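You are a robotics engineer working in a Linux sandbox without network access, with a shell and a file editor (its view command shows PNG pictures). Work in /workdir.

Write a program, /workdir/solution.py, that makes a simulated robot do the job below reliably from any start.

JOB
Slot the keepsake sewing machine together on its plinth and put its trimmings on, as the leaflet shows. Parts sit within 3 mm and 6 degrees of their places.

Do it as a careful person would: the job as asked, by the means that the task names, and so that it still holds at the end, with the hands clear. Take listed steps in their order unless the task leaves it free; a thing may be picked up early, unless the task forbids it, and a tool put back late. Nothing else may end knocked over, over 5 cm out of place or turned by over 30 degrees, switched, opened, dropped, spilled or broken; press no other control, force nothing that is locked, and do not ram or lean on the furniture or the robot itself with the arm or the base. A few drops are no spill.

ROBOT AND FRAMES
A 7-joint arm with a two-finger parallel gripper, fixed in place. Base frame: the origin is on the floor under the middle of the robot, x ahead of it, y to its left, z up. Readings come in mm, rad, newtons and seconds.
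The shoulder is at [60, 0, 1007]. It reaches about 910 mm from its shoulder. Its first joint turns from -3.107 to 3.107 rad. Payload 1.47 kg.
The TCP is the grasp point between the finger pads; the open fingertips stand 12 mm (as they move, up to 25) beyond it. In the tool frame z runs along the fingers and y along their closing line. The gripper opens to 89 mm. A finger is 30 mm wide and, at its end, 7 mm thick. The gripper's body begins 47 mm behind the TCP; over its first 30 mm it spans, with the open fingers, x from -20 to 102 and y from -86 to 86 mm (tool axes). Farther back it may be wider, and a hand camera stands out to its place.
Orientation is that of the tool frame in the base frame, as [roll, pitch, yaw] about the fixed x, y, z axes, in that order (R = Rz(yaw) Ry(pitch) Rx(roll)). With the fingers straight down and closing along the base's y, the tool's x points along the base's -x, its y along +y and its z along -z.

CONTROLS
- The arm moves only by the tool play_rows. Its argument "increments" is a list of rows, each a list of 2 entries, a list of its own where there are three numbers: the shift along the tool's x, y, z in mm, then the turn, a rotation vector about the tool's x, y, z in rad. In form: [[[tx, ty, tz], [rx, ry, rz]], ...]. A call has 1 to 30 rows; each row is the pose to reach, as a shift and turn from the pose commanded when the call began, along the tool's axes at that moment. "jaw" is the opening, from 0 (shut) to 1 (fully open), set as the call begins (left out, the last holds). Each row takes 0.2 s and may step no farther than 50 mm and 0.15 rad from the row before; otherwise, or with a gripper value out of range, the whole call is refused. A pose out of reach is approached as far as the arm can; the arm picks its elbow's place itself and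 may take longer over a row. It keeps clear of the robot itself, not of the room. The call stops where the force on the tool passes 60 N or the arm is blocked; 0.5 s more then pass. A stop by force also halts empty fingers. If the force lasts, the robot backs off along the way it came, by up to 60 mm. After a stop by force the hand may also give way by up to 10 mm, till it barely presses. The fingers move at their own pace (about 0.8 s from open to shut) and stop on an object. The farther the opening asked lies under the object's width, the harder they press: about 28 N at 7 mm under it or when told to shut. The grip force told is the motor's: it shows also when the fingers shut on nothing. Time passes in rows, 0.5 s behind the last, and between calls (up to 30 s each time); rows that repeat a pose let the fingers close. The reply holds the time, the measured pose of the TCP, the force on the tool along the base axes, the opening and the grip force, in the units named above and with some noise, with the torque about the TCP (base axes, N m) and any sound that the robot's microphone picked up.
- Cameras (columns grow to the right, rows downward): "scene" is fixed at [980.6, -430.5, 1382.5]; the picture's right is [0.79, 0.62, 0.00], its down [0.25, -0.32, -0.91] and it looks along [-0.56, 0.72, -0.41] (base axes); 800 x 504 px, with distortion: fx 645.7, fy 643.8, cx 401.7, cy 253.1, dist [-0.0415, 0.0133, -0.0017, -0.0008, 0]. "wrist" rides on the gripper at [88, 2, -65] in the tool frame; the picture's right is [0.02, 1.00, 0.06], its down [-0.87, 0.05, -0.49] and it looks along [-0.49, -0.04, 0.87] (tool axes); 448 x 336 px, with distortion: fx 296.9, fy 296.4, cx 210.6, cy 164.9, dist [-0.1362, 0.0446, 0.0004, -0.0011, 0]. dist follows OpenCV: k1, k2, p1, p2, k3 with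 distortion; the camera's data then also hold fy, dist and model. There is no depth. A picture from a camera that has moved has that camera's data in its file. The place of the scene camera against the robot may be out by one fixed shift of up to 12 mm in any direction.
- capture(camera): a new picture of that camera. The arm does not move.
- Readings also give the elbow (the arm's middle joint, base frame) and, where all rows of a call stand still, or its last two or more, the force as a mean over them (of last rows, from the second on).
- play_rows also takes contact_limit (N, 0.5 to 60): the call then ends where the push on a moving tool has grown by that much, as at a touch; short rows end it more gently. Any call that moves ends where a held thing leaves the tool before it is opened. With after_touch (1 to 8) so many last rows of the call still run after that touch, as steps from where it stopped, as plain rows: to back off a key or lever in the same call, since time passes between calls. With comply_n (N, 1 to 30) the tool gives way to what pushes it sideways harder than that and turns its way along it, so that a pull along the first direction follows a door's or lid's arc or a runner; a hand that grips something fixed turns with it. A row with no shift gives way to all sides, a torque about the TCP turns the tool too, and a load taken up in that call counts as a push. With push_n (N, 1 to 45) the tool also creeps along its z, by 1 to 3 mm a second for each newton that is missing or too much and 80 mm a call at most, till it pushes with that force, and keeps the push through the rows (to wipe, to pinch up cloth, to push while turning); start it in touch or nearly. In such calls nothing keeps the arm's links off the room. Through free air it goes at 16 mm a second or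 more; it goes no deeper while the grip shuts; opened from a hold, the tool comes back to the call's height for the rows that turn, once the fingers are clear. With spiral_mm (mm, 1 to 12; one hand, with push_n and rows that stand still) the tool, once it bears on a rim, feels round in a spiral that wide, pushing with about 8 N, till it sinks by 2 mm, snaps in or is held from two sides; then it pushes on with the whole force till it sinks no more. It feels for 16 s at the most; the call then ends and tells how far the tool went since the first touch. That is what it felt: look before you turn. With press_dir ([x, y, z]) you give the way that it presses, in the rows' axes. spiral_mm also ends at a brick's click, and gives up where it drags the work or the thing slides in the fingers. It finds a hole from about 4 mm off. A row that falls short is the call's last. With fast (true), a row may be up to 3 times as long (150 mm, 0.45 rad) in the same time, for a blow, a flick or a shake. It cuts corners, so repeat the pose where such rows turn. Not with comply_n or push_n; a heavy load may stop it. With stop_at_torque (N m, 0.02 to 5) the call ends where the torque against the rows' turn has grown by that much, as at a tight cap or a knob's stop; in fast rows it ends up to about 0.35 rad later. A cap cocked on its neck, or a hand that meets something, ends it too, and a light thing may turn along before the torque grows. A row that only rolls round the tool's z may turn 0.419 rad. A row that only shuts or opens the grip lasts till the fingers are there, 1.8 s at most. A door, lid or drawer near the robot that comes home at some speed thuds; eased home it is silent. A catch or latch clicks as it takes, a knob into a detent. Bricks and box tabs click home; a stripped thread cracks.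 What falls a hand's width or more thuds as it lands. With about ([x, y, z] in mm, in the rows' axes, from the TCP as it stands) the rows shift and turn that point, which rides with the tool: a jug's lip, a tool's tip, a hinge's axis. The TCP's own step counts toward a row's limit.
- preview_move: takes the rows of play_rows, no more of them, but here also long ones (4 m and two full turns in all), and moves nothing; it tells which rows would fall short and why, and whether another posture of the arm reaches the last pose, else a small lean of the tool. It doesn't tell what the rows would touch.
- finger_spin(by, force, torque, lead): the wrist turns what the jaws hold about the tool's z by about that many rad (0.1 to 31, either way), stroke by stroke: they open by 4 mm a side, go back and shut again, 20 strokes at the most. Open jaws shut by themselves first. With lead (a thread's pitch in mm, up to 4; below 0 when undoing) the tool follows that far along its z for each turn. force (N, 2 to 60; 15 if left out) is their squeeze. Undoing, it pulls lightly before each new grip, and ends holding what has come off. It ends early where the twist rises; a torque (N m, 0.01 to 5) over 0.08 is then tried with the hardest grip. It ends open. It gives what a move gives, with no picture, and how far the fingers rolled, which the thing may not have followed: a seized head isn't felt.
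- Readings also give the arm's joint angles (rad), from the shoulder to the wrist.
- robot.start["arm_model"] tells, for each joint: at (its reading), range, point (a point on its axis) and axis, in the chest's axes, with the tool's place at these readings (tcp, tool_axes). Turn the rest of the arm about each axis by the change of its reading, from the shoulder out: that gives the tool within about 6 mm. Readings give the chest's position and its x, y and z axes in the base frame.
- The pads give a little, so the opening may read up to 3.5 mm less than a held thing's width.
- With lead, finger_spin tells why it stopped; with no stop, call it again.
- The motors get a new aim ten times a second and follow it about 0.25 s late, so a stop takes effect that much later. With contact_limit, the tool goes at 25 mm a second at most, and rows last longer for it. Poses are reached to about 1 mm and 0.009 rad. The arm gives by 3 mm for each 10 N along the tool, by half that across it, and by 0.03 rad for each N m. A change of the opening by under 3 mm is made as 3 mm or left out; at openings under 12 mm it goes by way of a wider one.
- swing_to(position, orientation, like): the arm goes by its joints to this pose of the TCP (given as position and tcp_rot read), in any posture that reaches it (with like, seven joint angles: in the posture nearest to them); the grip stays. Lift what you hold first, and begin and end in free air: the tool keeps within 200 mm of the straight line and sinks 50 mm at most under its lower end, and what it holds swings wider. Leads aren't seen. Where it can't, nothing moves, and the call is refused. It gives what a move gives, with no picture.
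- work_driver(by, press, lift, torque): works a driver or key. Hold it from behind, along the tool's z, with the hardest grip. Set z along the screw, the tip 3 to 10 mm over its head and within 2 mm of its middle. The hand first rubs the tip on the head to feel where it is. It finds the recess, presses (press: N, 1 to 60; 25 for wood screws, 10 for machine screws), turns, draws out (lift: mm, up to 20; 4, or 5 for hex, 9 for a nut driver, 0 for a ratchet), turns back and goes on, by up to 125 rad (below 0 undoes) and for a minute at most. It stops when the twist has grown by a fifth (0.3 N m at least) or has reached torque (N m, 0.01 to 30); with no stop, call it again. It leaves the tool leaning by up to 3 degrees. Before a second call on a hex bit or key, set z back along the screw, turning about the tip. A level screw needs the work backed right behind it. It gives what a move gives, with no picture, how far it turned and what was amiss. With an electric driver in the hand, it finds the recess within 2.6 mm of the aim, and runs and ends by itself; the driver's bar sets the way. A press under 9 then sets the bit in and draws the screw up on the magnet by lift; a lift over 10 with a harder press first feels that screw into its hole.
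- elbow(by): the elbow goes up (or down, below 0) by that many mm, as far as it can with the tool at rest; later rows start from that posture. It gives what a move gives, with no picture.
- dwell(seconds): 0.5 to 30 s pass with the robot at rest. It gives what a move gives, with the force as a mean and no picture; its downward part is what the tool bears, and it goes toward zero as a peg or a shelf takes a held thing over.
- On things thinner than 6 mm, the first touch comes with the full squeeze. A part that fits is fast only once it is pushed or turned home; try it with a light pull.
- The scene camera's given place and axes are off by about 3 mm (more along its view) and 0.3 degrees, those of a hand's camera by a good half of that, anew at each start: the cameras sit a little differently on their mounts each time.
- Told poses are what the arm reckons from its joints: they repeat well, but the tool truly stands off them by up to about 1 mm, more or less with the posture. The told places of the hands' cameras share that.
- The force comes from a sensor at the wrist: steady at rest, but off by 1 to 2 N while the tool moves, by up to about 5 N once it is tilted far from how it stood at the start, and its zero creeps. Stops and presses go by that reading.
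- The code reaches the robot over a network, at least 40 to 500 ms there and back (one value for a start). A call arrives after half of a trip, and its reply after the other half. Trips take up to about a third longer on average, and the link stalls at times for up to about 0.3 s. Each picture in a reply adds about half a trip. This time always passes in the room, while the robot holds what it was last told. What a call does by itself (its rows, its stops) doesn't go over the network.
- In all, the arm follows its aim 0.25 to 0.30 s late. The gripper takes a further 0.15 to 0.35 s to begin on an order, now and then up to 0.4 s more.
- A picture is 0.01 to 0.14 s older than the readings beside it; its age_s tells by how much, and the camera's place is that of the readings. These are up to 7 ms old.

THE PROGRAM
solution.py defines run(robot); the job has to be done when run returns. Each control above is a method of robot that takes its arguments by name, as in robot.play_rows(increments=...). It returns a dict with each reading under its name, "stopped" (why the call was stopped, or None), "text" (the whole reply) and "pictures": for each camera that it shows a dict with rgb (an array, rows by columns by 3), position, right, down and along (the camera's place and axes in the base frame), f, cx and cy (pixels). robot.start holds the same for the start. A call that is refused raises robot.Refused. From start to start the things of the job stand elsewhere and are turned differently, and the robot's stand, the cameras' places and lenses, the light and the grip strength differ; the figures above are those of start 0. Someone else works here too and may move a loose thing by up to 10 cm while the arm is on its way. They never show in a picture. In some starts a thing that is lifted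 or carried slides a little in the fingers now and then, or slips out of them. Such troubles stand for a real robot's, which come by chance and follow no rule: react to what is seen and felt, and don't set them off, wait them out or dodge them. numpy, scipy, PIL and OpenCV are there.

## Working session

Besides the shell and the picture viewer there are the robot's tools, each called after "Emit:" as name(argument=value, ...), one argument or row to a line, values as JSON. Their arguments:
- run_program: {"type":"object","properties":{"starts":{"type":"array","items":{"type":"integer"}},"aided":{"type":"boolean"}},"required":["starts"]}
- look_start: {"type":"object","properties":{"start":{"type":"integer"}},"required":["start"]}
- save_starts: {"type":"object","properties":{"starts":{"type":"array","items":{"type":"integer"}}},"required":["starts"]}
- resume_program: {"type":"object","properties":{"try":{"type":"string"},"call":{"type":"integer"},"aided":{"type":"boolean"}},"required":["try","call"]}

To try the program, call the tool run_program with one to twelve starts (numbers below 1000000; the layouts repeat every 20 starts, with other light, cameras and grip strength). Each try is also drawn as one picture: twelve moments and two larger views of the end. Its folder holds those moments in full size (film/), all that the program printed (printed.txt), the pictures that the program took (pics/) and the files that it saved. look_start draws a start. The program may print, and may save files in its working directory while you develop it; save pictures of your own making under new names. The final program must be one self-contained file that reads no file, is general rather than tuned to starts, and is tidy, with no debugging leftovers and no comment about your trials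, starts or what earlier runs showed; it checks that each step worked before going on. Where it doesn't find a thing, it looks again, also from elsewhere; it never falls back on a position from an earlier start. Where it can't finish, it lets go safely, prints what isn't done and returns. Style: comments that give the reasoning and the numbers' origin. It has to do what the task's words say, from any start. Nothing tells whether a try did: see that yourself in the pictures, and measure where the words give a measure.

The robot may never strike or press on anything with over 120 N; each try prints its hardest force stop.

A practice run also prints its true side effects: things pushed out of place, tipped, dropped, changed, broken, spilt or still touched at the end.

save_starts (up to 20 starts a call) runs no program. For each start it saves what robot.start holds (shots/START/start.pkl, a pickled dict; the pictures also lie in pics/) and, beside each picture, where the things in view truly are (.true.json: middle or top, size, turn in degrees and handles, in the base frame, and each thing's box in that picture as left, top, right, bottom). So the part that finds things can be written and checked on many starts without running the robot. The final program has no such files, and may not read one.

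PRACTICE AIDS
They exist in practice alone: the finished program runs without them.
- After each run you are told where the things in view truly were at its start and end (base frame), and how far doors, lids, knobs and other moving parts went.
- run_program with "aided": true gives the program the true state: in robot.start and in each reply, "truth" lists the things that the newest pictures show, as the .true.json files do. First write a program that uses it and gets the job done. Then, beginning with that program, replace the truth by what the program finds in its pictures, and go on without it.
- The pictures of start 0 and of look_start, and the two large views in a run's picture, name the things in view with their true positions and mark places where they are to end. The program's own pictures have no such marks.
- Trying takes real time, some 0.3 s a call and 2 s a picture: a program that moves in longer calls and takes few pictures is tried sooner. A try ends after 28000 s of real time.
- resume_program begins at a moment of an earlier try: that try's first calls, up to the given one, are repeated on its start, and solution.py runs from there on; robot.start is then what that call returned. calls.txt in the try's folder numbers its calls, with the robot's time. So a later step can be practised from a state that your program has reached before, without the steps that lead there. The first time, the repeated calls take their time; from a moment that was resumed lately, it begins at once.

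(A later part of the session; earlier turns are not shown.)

```bash
cd /workdir; wc -l src/*.py dev/*.py; cat dev/build.sh
```

```text
   331 src/10_geometry.py
   111 src/20_kit.py
   204 src/25_sight.py
   106 src/27_search.py
   198 src/30_arm.py
   300 src/40_bench.py
   314 src/50_job.py
   150 dev/aided1.py
    38 dev/base0.py
    19 dev/cal1.py
    16 dev/cal2.py
    22 dev/cal3.py
    34 dev/col1.py
     9 dev/col2.py
    25 dev/col3.py
    23 dev/find1.py
    12 dev/fit1.py
    79 dev/harness.py
    15 dev/lay.py
    52 dev/lib.py
    15 dev/mont.py
     9 dev/reach1.py
    24 dev/rect.py
    32 dev/shape1.py
    13 dev/sp8.py
    12 dev/sum1.py
    22 dev/surv1.py
    24 dev/surv2.py
    19 dev/surv3.py
    18 dev/t_elbow.py
    17 dev/th1.py
    17 dev/tm1.py
    29 dev/x_insert.py
  2309 total
#!/bin/bash
# build.sh [extra files]: joins the sources into solution.py
cd /workdir; python - "$@" <<'P'
import glob,sys
open('solution.py','w').write('\n\n\n'.join(open(p).read().strip('\n') for p in sorted(glob.glob('src/*.py'))+sys.argv[1:])+'\n')
P
cd /tmp && python -c "import sys; sys.path.insert(0,'/workdir'); import solution" && wc -l /workdir/solution.py
```

```bash
cd /workdir; cat src/10_geometry.py src/20_kit.py
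```

```text
"""Assemble the keepsake sewing machine in the order of its leaflet.

The kit is modelled from measured outlines.  Its parts are found by matching
those models to the camera pictures, grips are chosen by their clearance, and
each part is pressed home by feel and then looked at.  Lengths are in mm,
angles in rad, forces in N; poses are 4 x 4 matrices in the base frame.
"""
import copy
import itertools
from collections import namedtuple
from contextlib import suppress
from functools import lru_cache

import cv2
import numpy as np
from scipy import ndimage
from scipy.spatial.transform import Rotation

# ---------------------------------------------------------------------- poses

UP = np.array([0.0, 0.0, 1.0])
inv = np.linalg.inv
norm = np.linalg.norm


def pose(shift=(0, 0, 0), turn=(0, 0, 0)):
    """Pose from a shift and a rotation vector."""
    result = np.eye(4)
    result[:3, :3] = Rotation.from_rotvec(turn).as_matrix()
    result[:3, 3] = shift
    return result


def upright(x=0.0, y=0.0, z=0.0, yaw=0.0):
    return pose((x, y, z), (0, 0, yaw))


def raised(place, height):
    return upright(z=height) @ place


def apply(place, points):
    return np.asarray(points, float) @ place[:3, :3].T + place[:3, 3]


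def turn_of(place):
    return Rotation.from_matrix(place[:3, :3]).as_rotvec()


def yaw_of(place):
    """Heading of the x axis; taken with the y axis so that a pitch leaves it alone."""
    x, y = place[1::-1, 1] * (1, -1) * np.sign(place[2, 2] or 1) + 1e-3 * place[:2, 0]
    return np.arctan2(y, x)


def tilt_of(place):
    return np.arccos(np.clip(place[2, 2], -1, 1))


def about(point, turn):
    """The motion that turns about a point."""
    return pose(point, turn) @ pose(-np.asarray(point))


def wrap(angle):
    return (angle + np.pi) % (2 * np.pi) - np.pi


def unit(vectors):
    return vectors / np.maximum(norm(vectors, axis=-1, keepdims=True), 1e-9)


FINGERS_DOWN = pose(turn=(np.pi, 0, 0))
ON_EDGE = pose(turn=(np.pi / 2, 0, 0))     # stands an (x, y) outline up in the x-z plane
ACROSS = upright(yaw=np.pi / 2) @ ON_EDGE  # and in the y-z plane
HALF_TURN = upright(yaw=np.pi)


def hand_pose(point, yaw, lean=0.0):
    """Fingers down with the camera towards `yaw`; `lean` > 0 tips the hand to the camera's side."""
    return upright(*point, yaw) @ pose(turn=(0, lean, 0)) @ FINGERS_DOWN


# --------------------------------------------------------------------- solids

def outline(*corners):
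    """Polygon from (x, y) corners; (x, y, r) rounds a right-angled corner."""
    points = []
    for i, corner in enumerate(corners):
        here = np.array(corner[:2], float)
        if len(corner) == 2:
            points.append(here)
            continue
        back, on = (unit(np.array(corners[k % len(corners)][:2]) - here) for k in (i - 1, i + 1))
        for a in np.linspace(0, np.pi / 2, 6):
            points.append(here + corner[2] * (back * (1 - np.sin(a)) + on * (1 - np.cos(a))))
    return np.array([p for p, q in zip(points, points[1:] + points[:1]) if norm(p - q) > 1e-6])


def rectangle(x0, x1, y0, y1, *radius):
    return outline((x0, y0, *radius), (x1, y0, *radius), (x1, y1, *radius), (x0, y1, *radius))


def arc(x, y, radius, start=0.0, end=2 * np.pi * 31 / 32):
    angles = np.linspace(start, end, 32)
    return np.c_[x + radius * np.cos(angles), y + radius * np.sin(angles)]


def walk(polygon, spacing):
    """Evenly spaced points round a closed polygon, and its direction at each."""
    steps = np.roll(polygon, -1, axis=0) - polygon
    ends = np.cumsum(norm(steps, axis=1))
    count = max(6, int(ends[-1] / spacing))
    way = (np.arange(count) + 0.5) * ends[-1] / count
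    i = np.searchsorted(ends, way)
    along = unit(steps[i])
    return polygon[i] + steps[i] - along * (ends[i] - way)[:, None], along


class Region:
    """Signed distance to a polygon with holes, from a table."""

    def __init__(self, polygon, holes=()):
        size = np.ptp(polygon, axis=0).max()
        self.cell = max(0.1, size / 600)
        self.low = polygon.min(axis=0) - 12
        shape = ((polygon.max(axis=0) + 12 - self.low) / self.cell).astype(int)
        mask = np.zeros(shape[::-1], np.uint8)
        for value, ring in [(1, polygon)] + [(0, hole) for hole in holes]:
            cv2.fillPoly(mask, [np.rint((ring - self.low) / self.cell).astype(np.int32)], value)
        outside, inside = (cv2.distanceTransform(m, cv2.DIST_L2, 5) for m in (1 - mask, mask))
        self.table = (outside - inside + mask) * self.cell
        self.last = shape - 1

    def distance(self, x, y):
        i, j = (x - self.low[0]) / self.cell, (y - self.low[1]) / self.cell
        ci, cj = np.clip(i, 0, self.last[0]), np.clip(j, 0, self.last[1])
        near = self.table[(cj + 0.5).astype(int), (ci + 0.5).astype(int)]
        beyond = np.hypot(i - ci, j - cj) * self.cell
        return np.where(beyond > 0, np.sqrt(near ** 2 + beyond * (beyond + 24)), near)


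class Solid:
    """A shape in its own frame (`place` within its thing).

    `edges` yields what an eye sees as (points, directions, colour on the left, colour on the
    right), where None stands for whatever lies behind.
    """

    def __init__(self, place, low, high):
        self.place, self.low, self.high = place, np.array(low, float), np.array(high, float)
        self.corners = np.array(list(itertools.product(*zip(low, high))))

    def moved(self, motion):
        twin = copy.copy(self)
        twin.place = motion @ self.place
        return twin

    def hides(self, points, eye, margin):
        """Which sight lines pass through the solid, grown by the margin."""
        lines = 0.85 * (eye - points) + 1e-9       # they end short of the camera's own housing
        cuts = np.array([self.low - margin - points, self.high + margin - points]) / lines
        enter, leave = np.maximum(cuts.min(axis=0).max(axis=1), 0), np.minimum(cuts.max(axis=0).min(axis=1), 1)
        hidden = enter < leave
        if hidden.any():
            shares = np.linspace(enter[hidden], leave[hidden], 14)[1:-1, :, None]
            hidden[hidden] = self.distance(points[hidden] + shares * lines[hidden]).min(axis=0) < margin
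        return hidden


class Slab(Solid):
    """An anticlockwise outline of some thickness, with holes and painted marks."""

    def __init__(self, polygon, thickness, place, face=None, rim=None, holes=(), marks=()):
        self.polygon, self.half = polygon, thickness / 2
        super().__init__(place, (*polygon.min(axis=0), -self.half), (*polygon.max(axis=0), self.half))
        self.face, self.rim = face, rim or face
        self.marks = [(hole, "dark", face) for hole in holes] + list(marks)
        self.region = Region(polygon, holes)

    def distance(self, points):
        flat = self.region.distance(points[..., 0], points[..., 1])
        deep = np.abs(points[..., 2]) - self.half
        return np.where((flat > 0) & (deep > 0), np.hypot(flat, deep), np.maximum(flat, deep))

    @lru_cache(maxsize=None)
    def rings(self, spacing):
        return [walk(ring, spacing) for ring in [self.polygon] + [mark[0] for mark in self.marks]]

    def edges(self, eye, spacing):
        near = np.sign(eye[2]) or 1.0

        def on_face(points, along, side):
            return np.insert(points, 2, side * self.half, axis=1), np.insert(near * along, 2, 0, axis=1)

        (points, along), *marks = self.rings(spacing)
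        # The two edges of a rim that looks narrower than the spacing blur into one.
        outward = np.sum((eye[:2] - points) * along[:, ::-1] * (1, -1), axis=1)
        rim_seen = outward / np.hypot(outward, eye[2]) > min(0.65 * spacing / self.half, 0.9)
        yield *on_face(points[~rim_seen], along[~rim_seen], near), self.face, None
        yield *on_face(points[rim_seen], -along[rim_seen], near), self.rim, self.face if abs(eye[2]) > 2 * self.half else None
        yield *on_face(points[rim_seen], along[rim_seen], -near), self.rim, None
        # Where the rim turns away from the eye, an edge runs across it.
        sides = np.roll(self.polygon, -1, axis=0) - self.polygon
        facing = (np.sum((eye[:2] - self.polygon) * sides[:, ::-1] * (1, -1), axis=1) > 0).astype(int)
        change = np.roll(facing, 1) - facing
        for level in (-0.5, 0, 0.5):
            yield np.insert(self.polygon[change != 0], 2, level * self.half, axis=1), np.outer(change[change != 0], UP), self.rim, None
        if abs(eye[2]) > 0.3 * norm(eye):       # marks blur away at a grazing view
            for ring, (_, inner, outer) in zip(marks, self.marks):
                yield *on_face(*ring, near), inner, outer

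    @lru_cache(maxsize=None)
    def skin(self, spacing):
        """Points all over the surface."""
        rim = np.vstack([walk(self.polygon, spacing)[0], self.polygon])
        levels = np.linspace(-self.half, self.half, int(2 * self.half / spacing) + 2)
        axes = [np.arange(a + spacing / 2, b, spacing) for a, b in zip(self.low[:2], self.high[:2])]
        face = np.array(list(itertools.product(*axes)))
        face = face[self.region.distance(*face.T) < 0]
        return np.vstack([np.insert(rim, 2, z, axis=1) for z in levels] + [np.insert(face, 2, z, axis=1) for z in levels[[0, -1]]])


class Turned(Solid):
    """A solid of revolution; its profile runs from the foot to the top as (radius, height, colour onward)."""

    def __init__(self, profile, x=0.0, y=0.0):
        self.profile = np.array([row[:2] for row in profile], float)
        self.colours = [row[2] for row in profile[:-1]]
        radius, heights = self.profile[:, 0].max(), self.profile[:, 1]
        super().__init__(upright(x, y), (-radius, -radius, heights.min()), (radius, radius, heights.max()))
        self.region = Region(np.vstack([self.profile, self.profile[::-1] * (-1, 1)]))

    def distance(self, points):
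        return self.region.distance(np.hypot(points[..., 0], points[..., 1]), points[..., 2])

    @staticmethod
    def around(radius, height, angle):
        return np.stack(np.broadcast_arrays(radius * np.cos(angle), radius * np.sin(angle), height), axis=-1)

    def edges(self, eye, spacing):
        reach, heading = np.hypot(*eye[:2]) + 1e-9, np.arctan2(eye[1], eye[0])
        steps = np.diff(self.profile, axis=0)
        normals = unit(steps)[:, ::-1] * (1, -1)
        offsets = normals[:, 1] * eye[2] - np.sum(normals * self.profile[:-1], axis=1)
        for i, colour in enumerate(self.colours):
            # A band faces the eye where normal_r * reach * cos(angle - heading) + offset > 0.
            if abs(offsets[i]) < abs(normals[i, 0]) * reach and norm(steps[i]) > spacing / 2:
                shares = np.arange(spacing / 2, norm(steps[i]), spacing) / norm(steps[i])
                radii, heights = (self.profile[i] + shares[:, None] * steps[i]).T
                for way in (1, -1):
                    angle = np.full(len(shares), heading + way * np.arccos(-offsets[i] / (normals[i, 0] * reach)))
                    yield self.around(radii, heights, angle), way * self.around(*unit(steps[i]), angle), colour, None
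            if i:
                angle = np.linspace(0, 2 * np.pi, max(8, int(2 * np.pi * self.profile[i, 0] / spacing)), endpoint=False)
                points, along = self.around(*self.profile[i], angle), self.around(1, 0, angle + np.pi / 2)
                below, above = (normals[k, 0] * reach * np.cos(angle - heading) + offsets[k] > 0 for k in (i - 1, i))
                yield points[above & ~below], along[above & ~below], colour, None
                yield points[below & ~above], -along[below & ~above], self.colours[i - 1], None
                if colour != self.colours[i - 1] or normals[i] @ normals[i - 1] < 0.6:
                    yield points[above & below], along[above & below], colour, self.colours[i - 1]

    @lru_cache(maxsize=None)
    def skin(self, spacing):
        radii, heights = np.vstack([walk(self.profile, spacing)[0], self.profile]).T
        return np.vstack([self.around(radii, heights, angle) for angle in np.arange(0, 2 * np.pi, spacing / self.high[0])])


class Body:
    """A thing made of solids, with its pose (None while unknown) and the scale of its model."""

    def __init__(self, name, solids, place=None, scale=1.0, colour=None):
        self.name, self.solids, self.pose, self.scale, self.colour = name, solids, place, scale, colour
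        self.round = isinstance(solids[0], Turned)
        corners = np.vstack([apply(solid.place, solid.corners) for solid in solids])
        self.low, self.high = corners.min(axis=0), corners.max(axis=0)

    def at(self, place):
        twin = copy.copy(self)
        twin.pose = place
        return twin

    def point(self, model_points):
        return apply(self.pose, self.scale * np.asarray(model_points, float))

    def frame(self, x, y, z, yaw=0.0):
        return self.pose @ upright(x * self.scale, y * self.scale, z * self.scale, yaw)

    @property
    def middle(self):
        return self.point((self.low + self.high) / 2)

    @property
    def radius(self):
        return self.scale * norm(self.high - self.low) / 2

    @property
    def lowest(self):
        return self.skin()[:, 2].min()

    def placed(self):
        """Each solid with the map from its own frame to the base frame."""
        scaled = self.pose * (self.scale, self.scale, self.scale, 1)
        return [(solid, scaled @ solid.place) for solid in self.solids]

    def skin(self, spacing=3):
        return np.vstack([apply(place, solid.skin(spacing)) for solid, place in self.placed()])

    def distance(self, points):
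        return self.scale * np.min([solid.distance(apply(inv(place), points)) for solid, place in self.placed()], axis=0)

    def surrounds(self, points, margin):
        """Which points lie within the body's box, grown by the margin."""
        local = (points - self.middle) @ self.pose[:3, :3]
        return np.all(np.abs(local) < self.scale * (self.high - self.low) / 2 + margin, axis=1)

    def overlap(self, others):
        """The share of this body's bulk that lies within other bodies."""
        points = self.point(list(itertools.product(*np.linspace(self.low, self.high, 11)[1:-1].T)))
        points = points[self.distance(points) < 0]
        near = [other for other in others if norm(other.middle - self.middle) < other.radius + self.radius]
        return np.any([other.distance(points) < 0 for other in near], axis=0).mean()

    def hides(self, points, eye, margin):
        hidden = np.zeros(len(points), bool)
        near = norm(np.cross(unit(points - eye), self.middle - eye), axis=1) < self.radius + margin
        if near.any():
            for solid, place in self.placed():
                back = inv(place)
                hidden[near] |= solid.hides(apply(back, points[near]), apply(back, eye), margin)
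        return hidden
# -------------------------------------------------------------------- the kit
# Outlines measured in rectified close-up pictures, for a plinth of 170 x 100.  The whole kit
# shares one scale, which is measured on the plinth.  A part's origin lies where it bears on its seat.

PLATE = 4.0           # thickness of all the flat parts
BOARD = 16.0          # thickness of the plinth and of the parts stand
SLOT = 2.2            # half the width of a slot or notch


def notch(x, mouth, end):
    """Corners of a notch with its 2 x 4 lead-in, in anticlockwise order of the plate's outline."""
    way = np.sign(end - mouth)
    half = [(SLOT + 2, mouth), (SLOT, mouth + 4 * way), (SLOT, end)]
    return [(x - way * dx, z) for dx, z in half] + [(x + way * dx, z) for dx, z in half[::-1]]


def tab(x0, x1):
    return [(x0, 0), (x0, -9.5), (x0 + 1.5, -11), (x1 - 1.5, -11), (x1, -9.5), (x1, 0)]


def slot(x, y, length):
    return rectangle(x - length / 2 - 0.2, x + length / 2 + 0.2, y - SLOT, y + SLOT)


def peg(radius, foot, shoulder, tip_radius, top, x, y):
    return Turned([(radius, foot, "walnut"), (radius, shoulder, "walnut"), (tip_radius, top, "walnut"), (0, top)], x, y)


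def spool(thread):
    return [Turned([(0, 0, "dark"), (2.7, 0, "beech"), (9.1, 0, "beech"), (8.5, 2, thread),
                    (9.1, 22, "beech"), (2.7, 22, "dark"), (0, 22)])]


PLINTH = [
    Slab(rectangle(-85, 85, -50, 50), BOARD, upright(z=-BOARD / 2), "wood",
         holes=[slot(x, y, length) for x, length in ((-40, 20), (35, 34)) for y in (2, 26)] + [slot(0, -34, 28)]),
    peg(6.5, 0, 6, 2.7, 12, 60, -28), peg(2.5, 0, 7, 1, 9, -60, -28)]
SIDE = [Slab(
    outline((-62, 0), *tab(-50, -30), *tab(18, 52), (62, 0), (62, 12, 3), (56, 12, 3), (56, 56, 5), (76, 56, 4),
            (76, 76, 4), *notch(67, 76, 66), (56, 76, 3), (56, 82, 3), (34, 82), (34, 86), (32, 88), (12, 88), (10, 86),
            (10, 82), (-29.5, 82), (-32.5, 84), *notch(-46, 84, 72), (-60, 84, 3), (-60, 38, 3), (-48, 38), (-48, 21),
            (-54, 21), (-54, 17), (-44, 17), (-44, 38), (-32, 38, 3), (-32, 56, 4), (22, 56, 5), (22, 12, 5), (-62, 12, 3)),
    PLATE, ON_EDGE, "teal", "cream")]
HEAD_PLATE = [Slab(
    outline((-23, -14), *notch(-12, -14, 0), *notch(12, -14, 0), (23, -14), (23, 28, 12), (-23, 28, 12)),
    PLATE, ON_EDGE, "pink", "cream")]
WHEEL = [Slab(
    outline(*notch(-12, -18, 0)[1:], *notch(12, -18, 0)[:-1], *arc(0, 4, 26, -0.93, np.pi + 0.93)),
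    PLATE, ON_EDGE, "black", "cream",
    marks=[(arc(0, 4, 23), "gold", "black"), (arc(0, 4, 20.5), "black", "gold")])]
SIGN = [Slab(
    outline((-27, 0, 8), *tab(-14, 14), (27, 0, 8), (27, 30, 8), (-27, 30, 8)), PLATE, ON_EDGE, "red", "cream")]
DECK = [
    Slab(rectangle(-27, 27, -23, 23), PLATE, upright(z=PLATE / 2), "cream", holes=[slot(0, -12, 24), slot(0, 12, 24)]),
    peg(2, 4, 19.5, 0.7, 22, -15, 0), peg(2, 4, 19.5, 0.7, 22, 15, 0)]
THIMBLE = [Turned([(0, 0, "dark"), (7.2, 0, "silver"), (9.2, 0, "silver"), (8.4, 3, "silver"), (7.6, 18, "silver"),
                   (6.6, 20.2, None), (6.1, 21, "silver"), (0, 21)])]
PINCUSHION = [Turned([(0, 0, "dark"), (3.3, 0, "beech"), (14.5, 0, "beech"), (14.5, 12, "plush"), (15.8, 15, "plush"),
                      (14.9, 19.5, "plush"), (12.1, 23.4, "plush"), (7.8, 26.2, "plush"), (0, 27.5)])]
STAND = [Slab(rectangle(-80, 80, -100, 100), BOARD, upright(z=-BOARD / 2), "grey")]
REST = [Slab(rectangle(-40, 40, -8.3, 8.3), 13, upright(), "grey")]
LEAFLET_PROFILE = outline((0, 0), (170, 0), (170, 315), (140, 315))     # it leans back by 24 degrees

# Turns that leave a part looking the same.
ONE_WAY = [np.eye(4)]
TWO_WAYS = [np.eye(4), HALF_TURN]
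ANY_WAY = [upright(yaw=k * np.pi / 24) for k in range(48)]
EITHER_END = ANY_WAY + [turn @ pose((0, 0, 22), (0, np.pi, 0)) for turn in ANY_WAY]

# Where a part can be pinched: the point (x, z) between the pads, the way they close (across its
# faces, along its x axis or along its height) and its width there.  The first pinch is the best.
FACES, ENDS, TALL = np.eye(4), upright(yaw=np.pi / 2), ON_EDGE
Kind = namedtuple("Kind", "solids colour twins pinches slots", defaults=[()])      # slots: its places in the stand
KINDS = {
    "side": Kind(SIDE, "teal", ONE_WAY, [(14, 69, FACES, PLATE), (-10, 73, FACES, PLATE), (39, 34, ENDS, 34), (42, 69, FACES, PLATE),
                                         (-8, 69, TALL, 26), (-46, 46, ENDS, 28), (0, 6, FACES, PLATE), (-6, 41, TALL, 82)],
                 [(0, 78, 0), (0, 28, 0)]),
    "head plate": Kind(HEAD_PLATE, "pink", TWO_WAYS, [(0, 22, FACES, PLATE), (0, 8, ENDS, 46), (0, 7, TALL, 42), (0, 4, FACES, PLATE)],
                       [(-44, -25, 2), (42, -25, 2)]),
    "hand wheel": Kind(WHEEL, "gold", TWO_WAYS, [(0, 26, FACES, PLATE), (0, 4, ENDS, 52), (0, 6, TALL, 48), (0, 4, FACES, PLATE)],
                       [(-44, -25, 6), (42, -25, 6)]),
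    "heart sign": Kind(SIGN, "red", TWO_WAYS, [(0, 16, ENDS, 54), (0, 22, FACES, PLATE), (0, 9.5, TALL, 41), (0, 6, FACES, PLATE)],
                       [(0, -78, 0)]),
    "spool deck": Kind(DECK, "cream", TWO_WAYS, [(0, 14, ENDS, 34), (0, 2, ENDS, 54), (0, 2, FACES, 46)]),
    "yellow spool": Kind(spool("yellow"), "yellow", EITHER_END, [(0, 13, ENDS, 18)]),
    "purple spool": Kind(spool("purple"), "purple", EITHER_END, [(0, 13, ENDS, 18)]),
    "thimble": Kind(THIMBLE, "silver", ANY_WAY, [(0, 12, ENDS, 17.5)]),
    "pincushion": Kind(PINCUSHION, "plush", ANY_WAY, [(0, 13, ENDS, 31.5)]),
}

# The leaflet's steps 2 to 7 (step 1 is the plinth itself): the part, its seat on the plinth as
# (x, y, z, yaw), and how far above its seat it first meets its slot, notch or pin.
STEPS = [
    ("side", (0, 26, 0, 0), 11),
    ("side", (0, 2, 0, 0), 11),
    ("head plate", (-46, 14, 72, np.pi / 2), 26),
    ("hand wheel", (67, 14, 66, np.pi / 2), 28),
    ("spool deck", (22, 14, 82, 0), 6),
    ("yellow spool", (7, 14, 86, 0), 18),
    ("purple spool", (37, 14, 86, 0), 18),
    ("thimble", (60, -28, 0, 0), 12),
    ("pincushion", (-60, -28, 0, 0), 9),
    ("heart sign", (0, -34, 0, 0), 11),
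]


class Part(Body):
    def __init__(self, name, seat, entry):
        self.kind, self.seat, self.entry = KINDS[name], seat, entry
        super().__init__(name, self.kind.solids, colour=self.kind.colour)
```

```bash
cd /workdir; cat src/25_sight.py src/27_search.py
```

```text
# ---------------------------------------------------------------------- sight

# Tints as (log R/G, log B/G), less that of the blue table: this takes out shadows and colour cast.
# Colours that are not listed (dark, black, walnut) are told by being darker than their surroundings.
TINTS = {"table": (0, 0), "grey": (0.11, -0.11), "silver": (0.12, -0.15), "cream": (0.19, -0.27), "wood": (0.3, -0.42),
         "beech": (0.29, -0.41), "gold": (0.33, -0.75), "yellow": (0.32, -1.4), "teal": (-0.45, -0.09),
         "red": (0.98, -0.14), "pink": (0.62, 0), "plush": (0.71, 0.06), "purple": (0.41, 0.41)}
FLAT = (5, 5, 0.3, 0.003, 0.003, 0.1)        # leeway of a pose (shift, turn) for a thing that stands on a known level
FREE = (8, 8, 8, 0.25, 0.25, 0.25)
FIXED = (0, 0, 0, 0, 0, 0)


def camera_pose(picture):
    axes = np.array([picture["right"], picture["down"], picture["along"]]).T
    return pose(picture["position"], Rotation.from_matrix(axes).as_rotvec())


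def tint_of(picture):
    logs = np.log(cv2.GaussianBlur(picture["rgb"].astype(np.float32), (0, 0), 0.7) + 6)
    return logs[..., ::2] - logs[..., 1:2], logs.mean(axis=2)


def compressed(tint):
    """Strong tints vary far more than pale ones; on this scale they vary by 0.2 (grey) to 0.5 (red)."""
    tint = np.asarray(tint, np.float32)
    return unit(tint) * np.arcsinh(norm(tint, axis=-1, keepdims=True) / 0.1)


def sample(image, pixels):
    pixels = pixels.astype(np.float32)
    return cv2.remap(image, pixels[..., 0], pixels[..., 1], cv2.INTER_LINEAR, borderMode=cv2.BORDER_REPLICATE)


class Camera:
    """What is learnt about a camera: the table's tint in it, and the error of its told pose."""

    def __init__(self, picture, on_hand):
        self.fix, self.on_hand = np.eye(4), on_hand
        tint, brightness = tint_of(picture)
        tint = tint[brightness > np.log(70)]
        counts, *bins = np.histogram2d(*tint.T, bins=100, range=[(-0.5, 0.5)] * 2)
        counts = ndimage.gaussian_filter(counts, 1)
        peaks = np.argwhere((counts == ndimage.maximum_filter(counts, 5)) & (counts > 0.001 * len(tint)))
        bluest = max(bins[0][peaks] + 0.005, key=lambda peak: peak[1] - peak[0])
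        self.table_tint = np.median(tint[norm(tint - bluest, axis=1) < 0.03], axis=0)


class View:
    """One picture, with the hand as it stood then."""

    def __init__(self, camera, picture, hand):
        self.camera, self.told, self.hand = camera, camera_pose(picture), hand
        self.focal, self.centre = np.array([picture["f"], picture["fy"]]), np.array([picture["cx"], picture["cy"]])
        self.lens = picture["dist"]
        tint, self.brightness = tint_of(picture)
        self.tint = compressed(tint - camera.table_tint)
        self.size = np.array(self.brightness.shape[::-1])
        # Edges are located in channels that are linear in RGB, where blur does not shift them.
        red, green, blue = cv2.split(cv2.GaussianBlur(picture["rgb"].astype(np.float32), (0, 0), 0.6))
        self.channels = cv2.merge([(red + green + blue) / 3, 1.5 * (red - green), 1.5 * (blue - green)])
        self.maps = {}

    @property
    def pose(self):
        return self.told @ self.camera.fix

    @property
    def eye(self):
        return self.pose[:3, 3]

    def pixel_size(self, point):
        return norm(point - self.eye) / self.focal[0]

    def project(self, points):
        local = apply(inv(self.pose), points)
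        x, y = np.moveaxis(np.clip(local[..., :2] / np.maximum(local[..., 2:], 1), -1.4, 1.4), -1, 0)
        k1, k2, p1, p2, k3 = self.lens
        r2 = x * x + y * y
        gain = 1 + r2 * (k1 + r2 * (k2 + r2 * k3))
        return self.centre + self.focal * np.stack([x * gain + 2 * p1 * x * y + p2 * (r2 + 2 * x * x),
                                                    y * gain + 2 * p2 * x * y + p1 * (r2 + 2 * y * y)], axis=-1)

    def frames(self, pixels):
        return np.all((pixels > 3) & (pixels < self.size - 4), axis=-1)

    def sees(self, points, things):
        seen = self.frames(self.project(points))
        for thing, margin in {self.hand: 1.0, **dict.fromkeys(things, -0.3)}.items():
            seen[seen] = ~thing.hides(points[seen], self.eye, margin)
        return seen

    def likeness(self, colour):
        """How well each pixel fits a colour, from 0 to 1."""
        if colour not in self.maps:
            if colour in TINTS:
                tint = compressed(TINTS[colour])
                miss = np.sum((self.tint - tint) ** 2, axis=2) / max(0.75, 0.6 * norm(tint) - 0.4) ** 2
                self.maps[colour] = 1 / (1 + miss) ** 2
            else:
                self.maps[colour] = 1 - np.exp(self.brightness - cv2.dilate(self.brightness, np.ones((13, 13))))
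        return self.maps[colour]

    def edges(self, bodies, spacing):
        """Points on the bodies' edges, about `spacing` pixels apart, with directions and colours."""
        runs = []
        for body in bodies:
            step = 2 ** (round(2 * np.log2(spacing * self.pixel_size(body.middle))) / 2)
            runs += [(apply(place, points), along @ place[:3, :3].T, np.tile([left, right or ""], (len(points), 1)))
                     for solid, place in body.placed()
                     for points, along, left, right in solid.edges(apply(inv(place), self.eye), step) if left]
        return [np.vstack(column) for column in zip(*runs)]

    def leftward(self, points, along):
        return unit(self.project(points + 0.1 * along) - self.project(points))[..., ::-1] * (1, -1)

    def agreement(self, left, right, colours):
        """How well the picture shows each edge's two colours at pixels (edges x tries x 2) on its two sides."""
        own, other = np.ones((2, 2, *left.shape[:2]), np.float32)
        for side, (here, there) in enumerate([(left, right), (right, left)]):
            for colour in set(colours[:, side]) - {""}:
                rows = colours[:, side] == colour
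                own[side, rows], other[side, rows] = (sample(self.likeness(colour), at[rows]) for at in (here, there))
        return np.clip((own - other).sum(axis=0) + 0.4 * own[0] * own[1], 0, 1)


class Matches:
    """The visible model edges in a view, each with the picture's edges that lie across it."""

    def __init__(self, view, bodies, others, reach):
        points, along, colours = view.edges(bodies, 3)
        seen = view.sees(points, [*bodies, *others])
        self.view, self.points = view, points[seen]
        self.pixels, self.normals = view.project(self.points), view.leftward(self.points, along[seen])
        self.offsets = self.weights = np.zeros((0, 1))
        if not seen.any():
            return
        steps = np.arange(-reach - 1.5, reach + 1.6, 0.5)
        normals = self.normals[:, None]
        lines = self.pixels[:, None] + steps[:, None] * normals
        strips = [sample(view.channels, lines + k * normals[..., ::-1] * (1, -1)) for k in (-1, 0, 1)]
        profile = np.mean(strips, axis=0)
        across = norm(profile[:, 4:] + profile[:, 3:-1] - profile[:, 1:-3] - profile[:, :-4], axis=2) / 3
        aslant = norm(strips[2] - strips[0], axis=2)[:, 3:-3] / 2
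        before, peak, after = across[:, :-2], across[:, 1:-1], across[:, 2:]
        self.offsets = steps[3:-3] + np.clip(0.25 * (after - before) / np.maximum(2 * peak - before - after, 1e-6), -0.25, 0.25)
        faint = 1.5 + 0.012 * profile[:, 3:-3, 0]         # slope of grain and of soft shadows, in grey levels a pixel
        strength = (peak >= before) * (peak > after) * peak ** 2 / (peak ** 2 + 3 * aslant ** 2 + faint ** 2)
        fitting = view.agreement(lines[:, 3:-3] + 1.8 * normals, lines[:, 3:-3] - 1.8 * normals, colours[seen])
        self.weights = strength * np.sqrt(fitting)

    def misses(self, points, blur):
        """For the points as they now lie: how far off the likeliest edge is, in pixels, and how sure that is."""
        gaps = self.offsets - np.sum((self.view.project(points) - self.pixels) * self.normals, axis=1)[:, None]
        weights = self.weights * np.exp(-0.5 * (gaps / blur) ** 2)
        best = np.arange(len(gaps)), weights.argmax(axis=1)
        return gaps[best], weights[best]


def refine(bodies, views, others, leeway, growth=0.0, cameras=None, reach=5, axes=np.eye(3)):
    """Move the bodies as one till their edges meet the pictures' edges (robust Gauss-Newton).

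    `leeway` (along `axes`), `growth` and the leeways in `cameras` are the expected errors of the
    bodies' pose, of their scale and of the cameras' poses.  `reach` is the first search width in pixels.
    """
    cameras = cameras or {}
    spread = np.concatenate([leeway, [growth], *cameras.values()])
    total = np.zeros(len(spread))
    for blur in (reach / 2, reach / 3, 1.2, 0.8):
        matches = [Matches(view, bodies, others, 2 * blur + 1) for view in views]
        in_model = [apply(inv(bodies[0].pose), m.points) / bodies[0].scale for m in matches]
        # The fingers tie the hand's camera to the hand, also along the tool, which turning the hand cannot.
        fingers = [Matches(view, [view.hand], [], 2 * blur + 1) for view in views if view.camera in cameras and view.camera.on_hand]
        for _ in range(4):
            pivot = bodies[0].middle
            normal, pull = np.eye(len(spread)), -total
            for match, model_points in itertools.zip_longest(matches + fingers, in_model):
                view, points = match.view, match.points if match in fingers else bodies[0].point(model_points)
                misses, weights = match.misses(points, blur)
                nudged = view.project(points + 0.01 * np.eye(3)[:, None]) - view.project(points)
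                slope = np.sum(nudged * match.normals, axis=2).T / 0.01
                columns = [slope @ axes, np.cross(points - pivot, slope) @ axes,
                           np.sum(slope * (points - bodies[0].pose[:3, 3]), axis=1, keepdims=True)]
                for camera in cameras:
                    frame = -view.pose[:3, :3] * (camera is view.camera)
                    columns += [slope @ frame, np.cross(points - view.eye, slope) @ frame]
                jacobian = np.hstack(columns) * spread
                jacobian[:, :7] *= match in matches
                weighted = jacobian.T * weights / blur ** 2
                normal, pull = normal + weighted @ jacobian, pull + weighted @ misses
            step = np.linalg.solve(normal, pull)
            total, step = total + step, step * spread
            motion = pose(axes @ step[:3]) @ about(pivot, axes @ step[3:6])
            for body in bodies:
                body.pose, body.scale = motion @ body.pose, body.scale * (1 + step[6])
            for camera, change in zip(cameras, step[7:].reshape(-1, 6)):
                camera.fix = camera.fix @ pose(change[:3], change[3:])


def support(bodies, views, others):
    """The share of the bodies' visible edges that the pictures bear out; 0 if hardly any are visible."""
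    matches = [Matches(view, bodies, others, 2) for view in views]
    weights = np.concatenate([match.misses(match.points, 0.9)[1] for match in matches])
    return weights.sum() / (len(weights) + 10)

# ------------------------------------------------------------- finding things

CELL = 3.0            # grid of the overhead maps


def grid(centre, reach):
    steps = np.arange(-reach, reach, CELL)
    return np.stack(np.meshgrid(steps, steps, 0.0), axis=-1)[:, :, 0] + centre


def overhead(views, colour, points):
    """For each view: the colour's likeness at the points, and which of them are in the picture."""
    pixels = [view.project(points) for view in views]
    framed = np.array([view.frames(at) for view, at in zip(views, pixels)])
    return framed * [sample(view.likeness(colour), at) for view, at in zip(views, pixels)], framed


def blobs(body, views, others, centre, reach, heights, count):
    """The places that look most like a patch of the body's colour and size from all the views."""
    points = np.array([grid((*centre[:2], height), reach) for height in heights])
    width = 0.3 * body.radius / CELL
    response = []
    for layer in points:
        likeness, framed = overhead(views, body.colour, layer)
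        mean = likeness.sum(axis=0) / (framed.sum(axis=0) + 0.5)
        response.append(cv2.GaussianBlur(mean, (0, 0), width) - cv2.GaussianBlur(mean, (0, 0), 2.5 * width))
    response = np.array(response)
    peaks = (response == ndimage.maximum_filter(response, (5, 9, 9))) & (response > 0.1 * response.max())
    spots = points[peaks][np.argsort(-response[peaks])]
    return spots[np.any([view.sees(spots, others) for view in views], axis=0)][:count]


def attitudes(body, tilts, step):
    """Each of the tilts at headings that move the body's rim by `step` mm from one to the next."""
    headings = np.linspace(0, 2 * np.pi, int(2 * np.pi * body.radius / step), endpoint=False)
    return [upright(yaw=yaw) @ tilt for tilt in tilts for yaw in headings[:1 if body.round and abs(tilt[2, 2]) > 0.999 else None]]


def best_shift(body, views, shifts, step):
    """The body at that one of the shifts where its outline agrees best with the colours, and how well."""
    total, count = np.zeros(len(shifts)), 0
    for view in views:
        middle, size = view.project(body.middle), view.pixel_size(body.middle)
        if view.frames(middle):
            points, along, colours = view.edges([body], 1.5 * step / size)
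            at = view.project(points)[:, None] + view.project(body.middle + shifts) - middle
            aside = view.leftward(points, along)[:, None] * max(1.5, 0.6 * step / size)
            total, count = total + view.agreement(at + aside, at - aside, colours).sum(axis=0), count + len(points)
    return total.max() / (count + 20), body.at(pose(shifts[total.argmax()]) @ body.pose)


def possible(body, others):
    """Things do not stand inside one another; a plate in the stand is a quarter within its outline."""
    return body.overlap(others) < 0.4


def best_fit(guesses, views, others, leeway, **options):
    """Refine each guess; returns the one that is borne out best, and its support."""
    for guess in guesses:
        refine([guess], views, others, leeway, **options)
    fits = [(guess, support([guess], views, others) * possible(guess, others)) for guess in guesses]
    return max(fits, key=lambda fit: fit[1], default=(None, 0))


def search(body, views, others, spots, tilts, leeway, level=None, reach=None):
    """Try the body in all attitudes within reach of the spots, resting on the level if one is given.

    A coarse pass picks the promising poses, a fine pass tries their neighbours, and the best are refined.
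    """
    def best_of(guesses, step, count, keep):
        across = np.arange(-count, count + 1)
        shifts = step * np.array(list(itertools.product(across, across, across[abs(across) < 2] if level is None else [0])))
        if level is not None:
            guesses = [guess.at(raised(guess.pose, level - guess.lowest)) for guess in guesses]
        rated = sorted((best_shift(guess, views, shifts, step) for guess in guesses), key=lambda guess: -guess[0])
        return list(itertools.islice((guess for _, guess in rated if possible(guess, others)), keep))

    fine = np.clip(0.08 * body.radius, 2, 5)
    turned = [body.at(attitude) for attitude in attitudes(body, tilts, 3 * fine)]
    rough = best_of([twin.at(pose(spot - twin.middle) @ twin.pose) for twin in turned for spot in spots],
                    2 * fine, round((reach or 0.55 * body.radius) / (2 * fine)), 30 + len(tilts) // 2)
    nudges = 1.2 * fine / body.radius * np.array([(0, 0, 0), UP, -UP] + [*np.eye(3)[:2], *-np.eye(3)[:2]] * (level is None))
    near = [guess.at(about(guess.middle, nudge) @ guess.pose) for guess in rough for nudge in nudges]
    return best_fit(best_of(near, fine, 2, 10 + len(tilts) // 8), views, others, leeway)


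def find_leaflet(views, level, near, bearing):
    """The leaflet, as the longest straight border of the table behind the plinth; it is only kept clear of."""
    points = grid((*near[:2], level), 480)
    table = overhead(views, "table", points)[0].max(axis=0).astype(np.float32)
    middle = len(table) // 2
    lines = []
    for yaw in bearing - np.pi / 2 + np.arange(-0.7, 0.7, 0.01):
        turned = cv2.warpAffine(table, cv2.getRotationMatrix2D((middle, middle), np.degrees(yaw), 1), table.shape) > 0.5
        behind = ndimage.maximum_filter1d(turned, 21, axis=0, origin=-10)
        border = (turned[:-2] & ~behind[2:])[middle:middle + 100, middle - 80:middle + 80]
        lines.append((border.sum(axis=1).max(), yaw, middle + 1 + border.sum(axis=1).argmax(), turned))
    length, yaw, row, turned = max(lines, key=lambda line: line[0])
    if length * CELL < 120:
        return None
    # It ends where the table shows again just behind its foot.
    stretches = ndimage.label(~turned[row + 3])[0]
    left, right = (np.flatnonzero(stretches == np.bincount(stretches, turned[row - 2])[1:].argmax() + 1)[[0, -1]] - middle) * CELL
    place = upright(*near[:2], level, yaw) @ upright((left + right) / 2, (row - middle) * CELL)
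    return Body("leaflet", [Slab(LEAFLET_PROFILE, right - left + 2 * CELL, ACROSS)], place)
```

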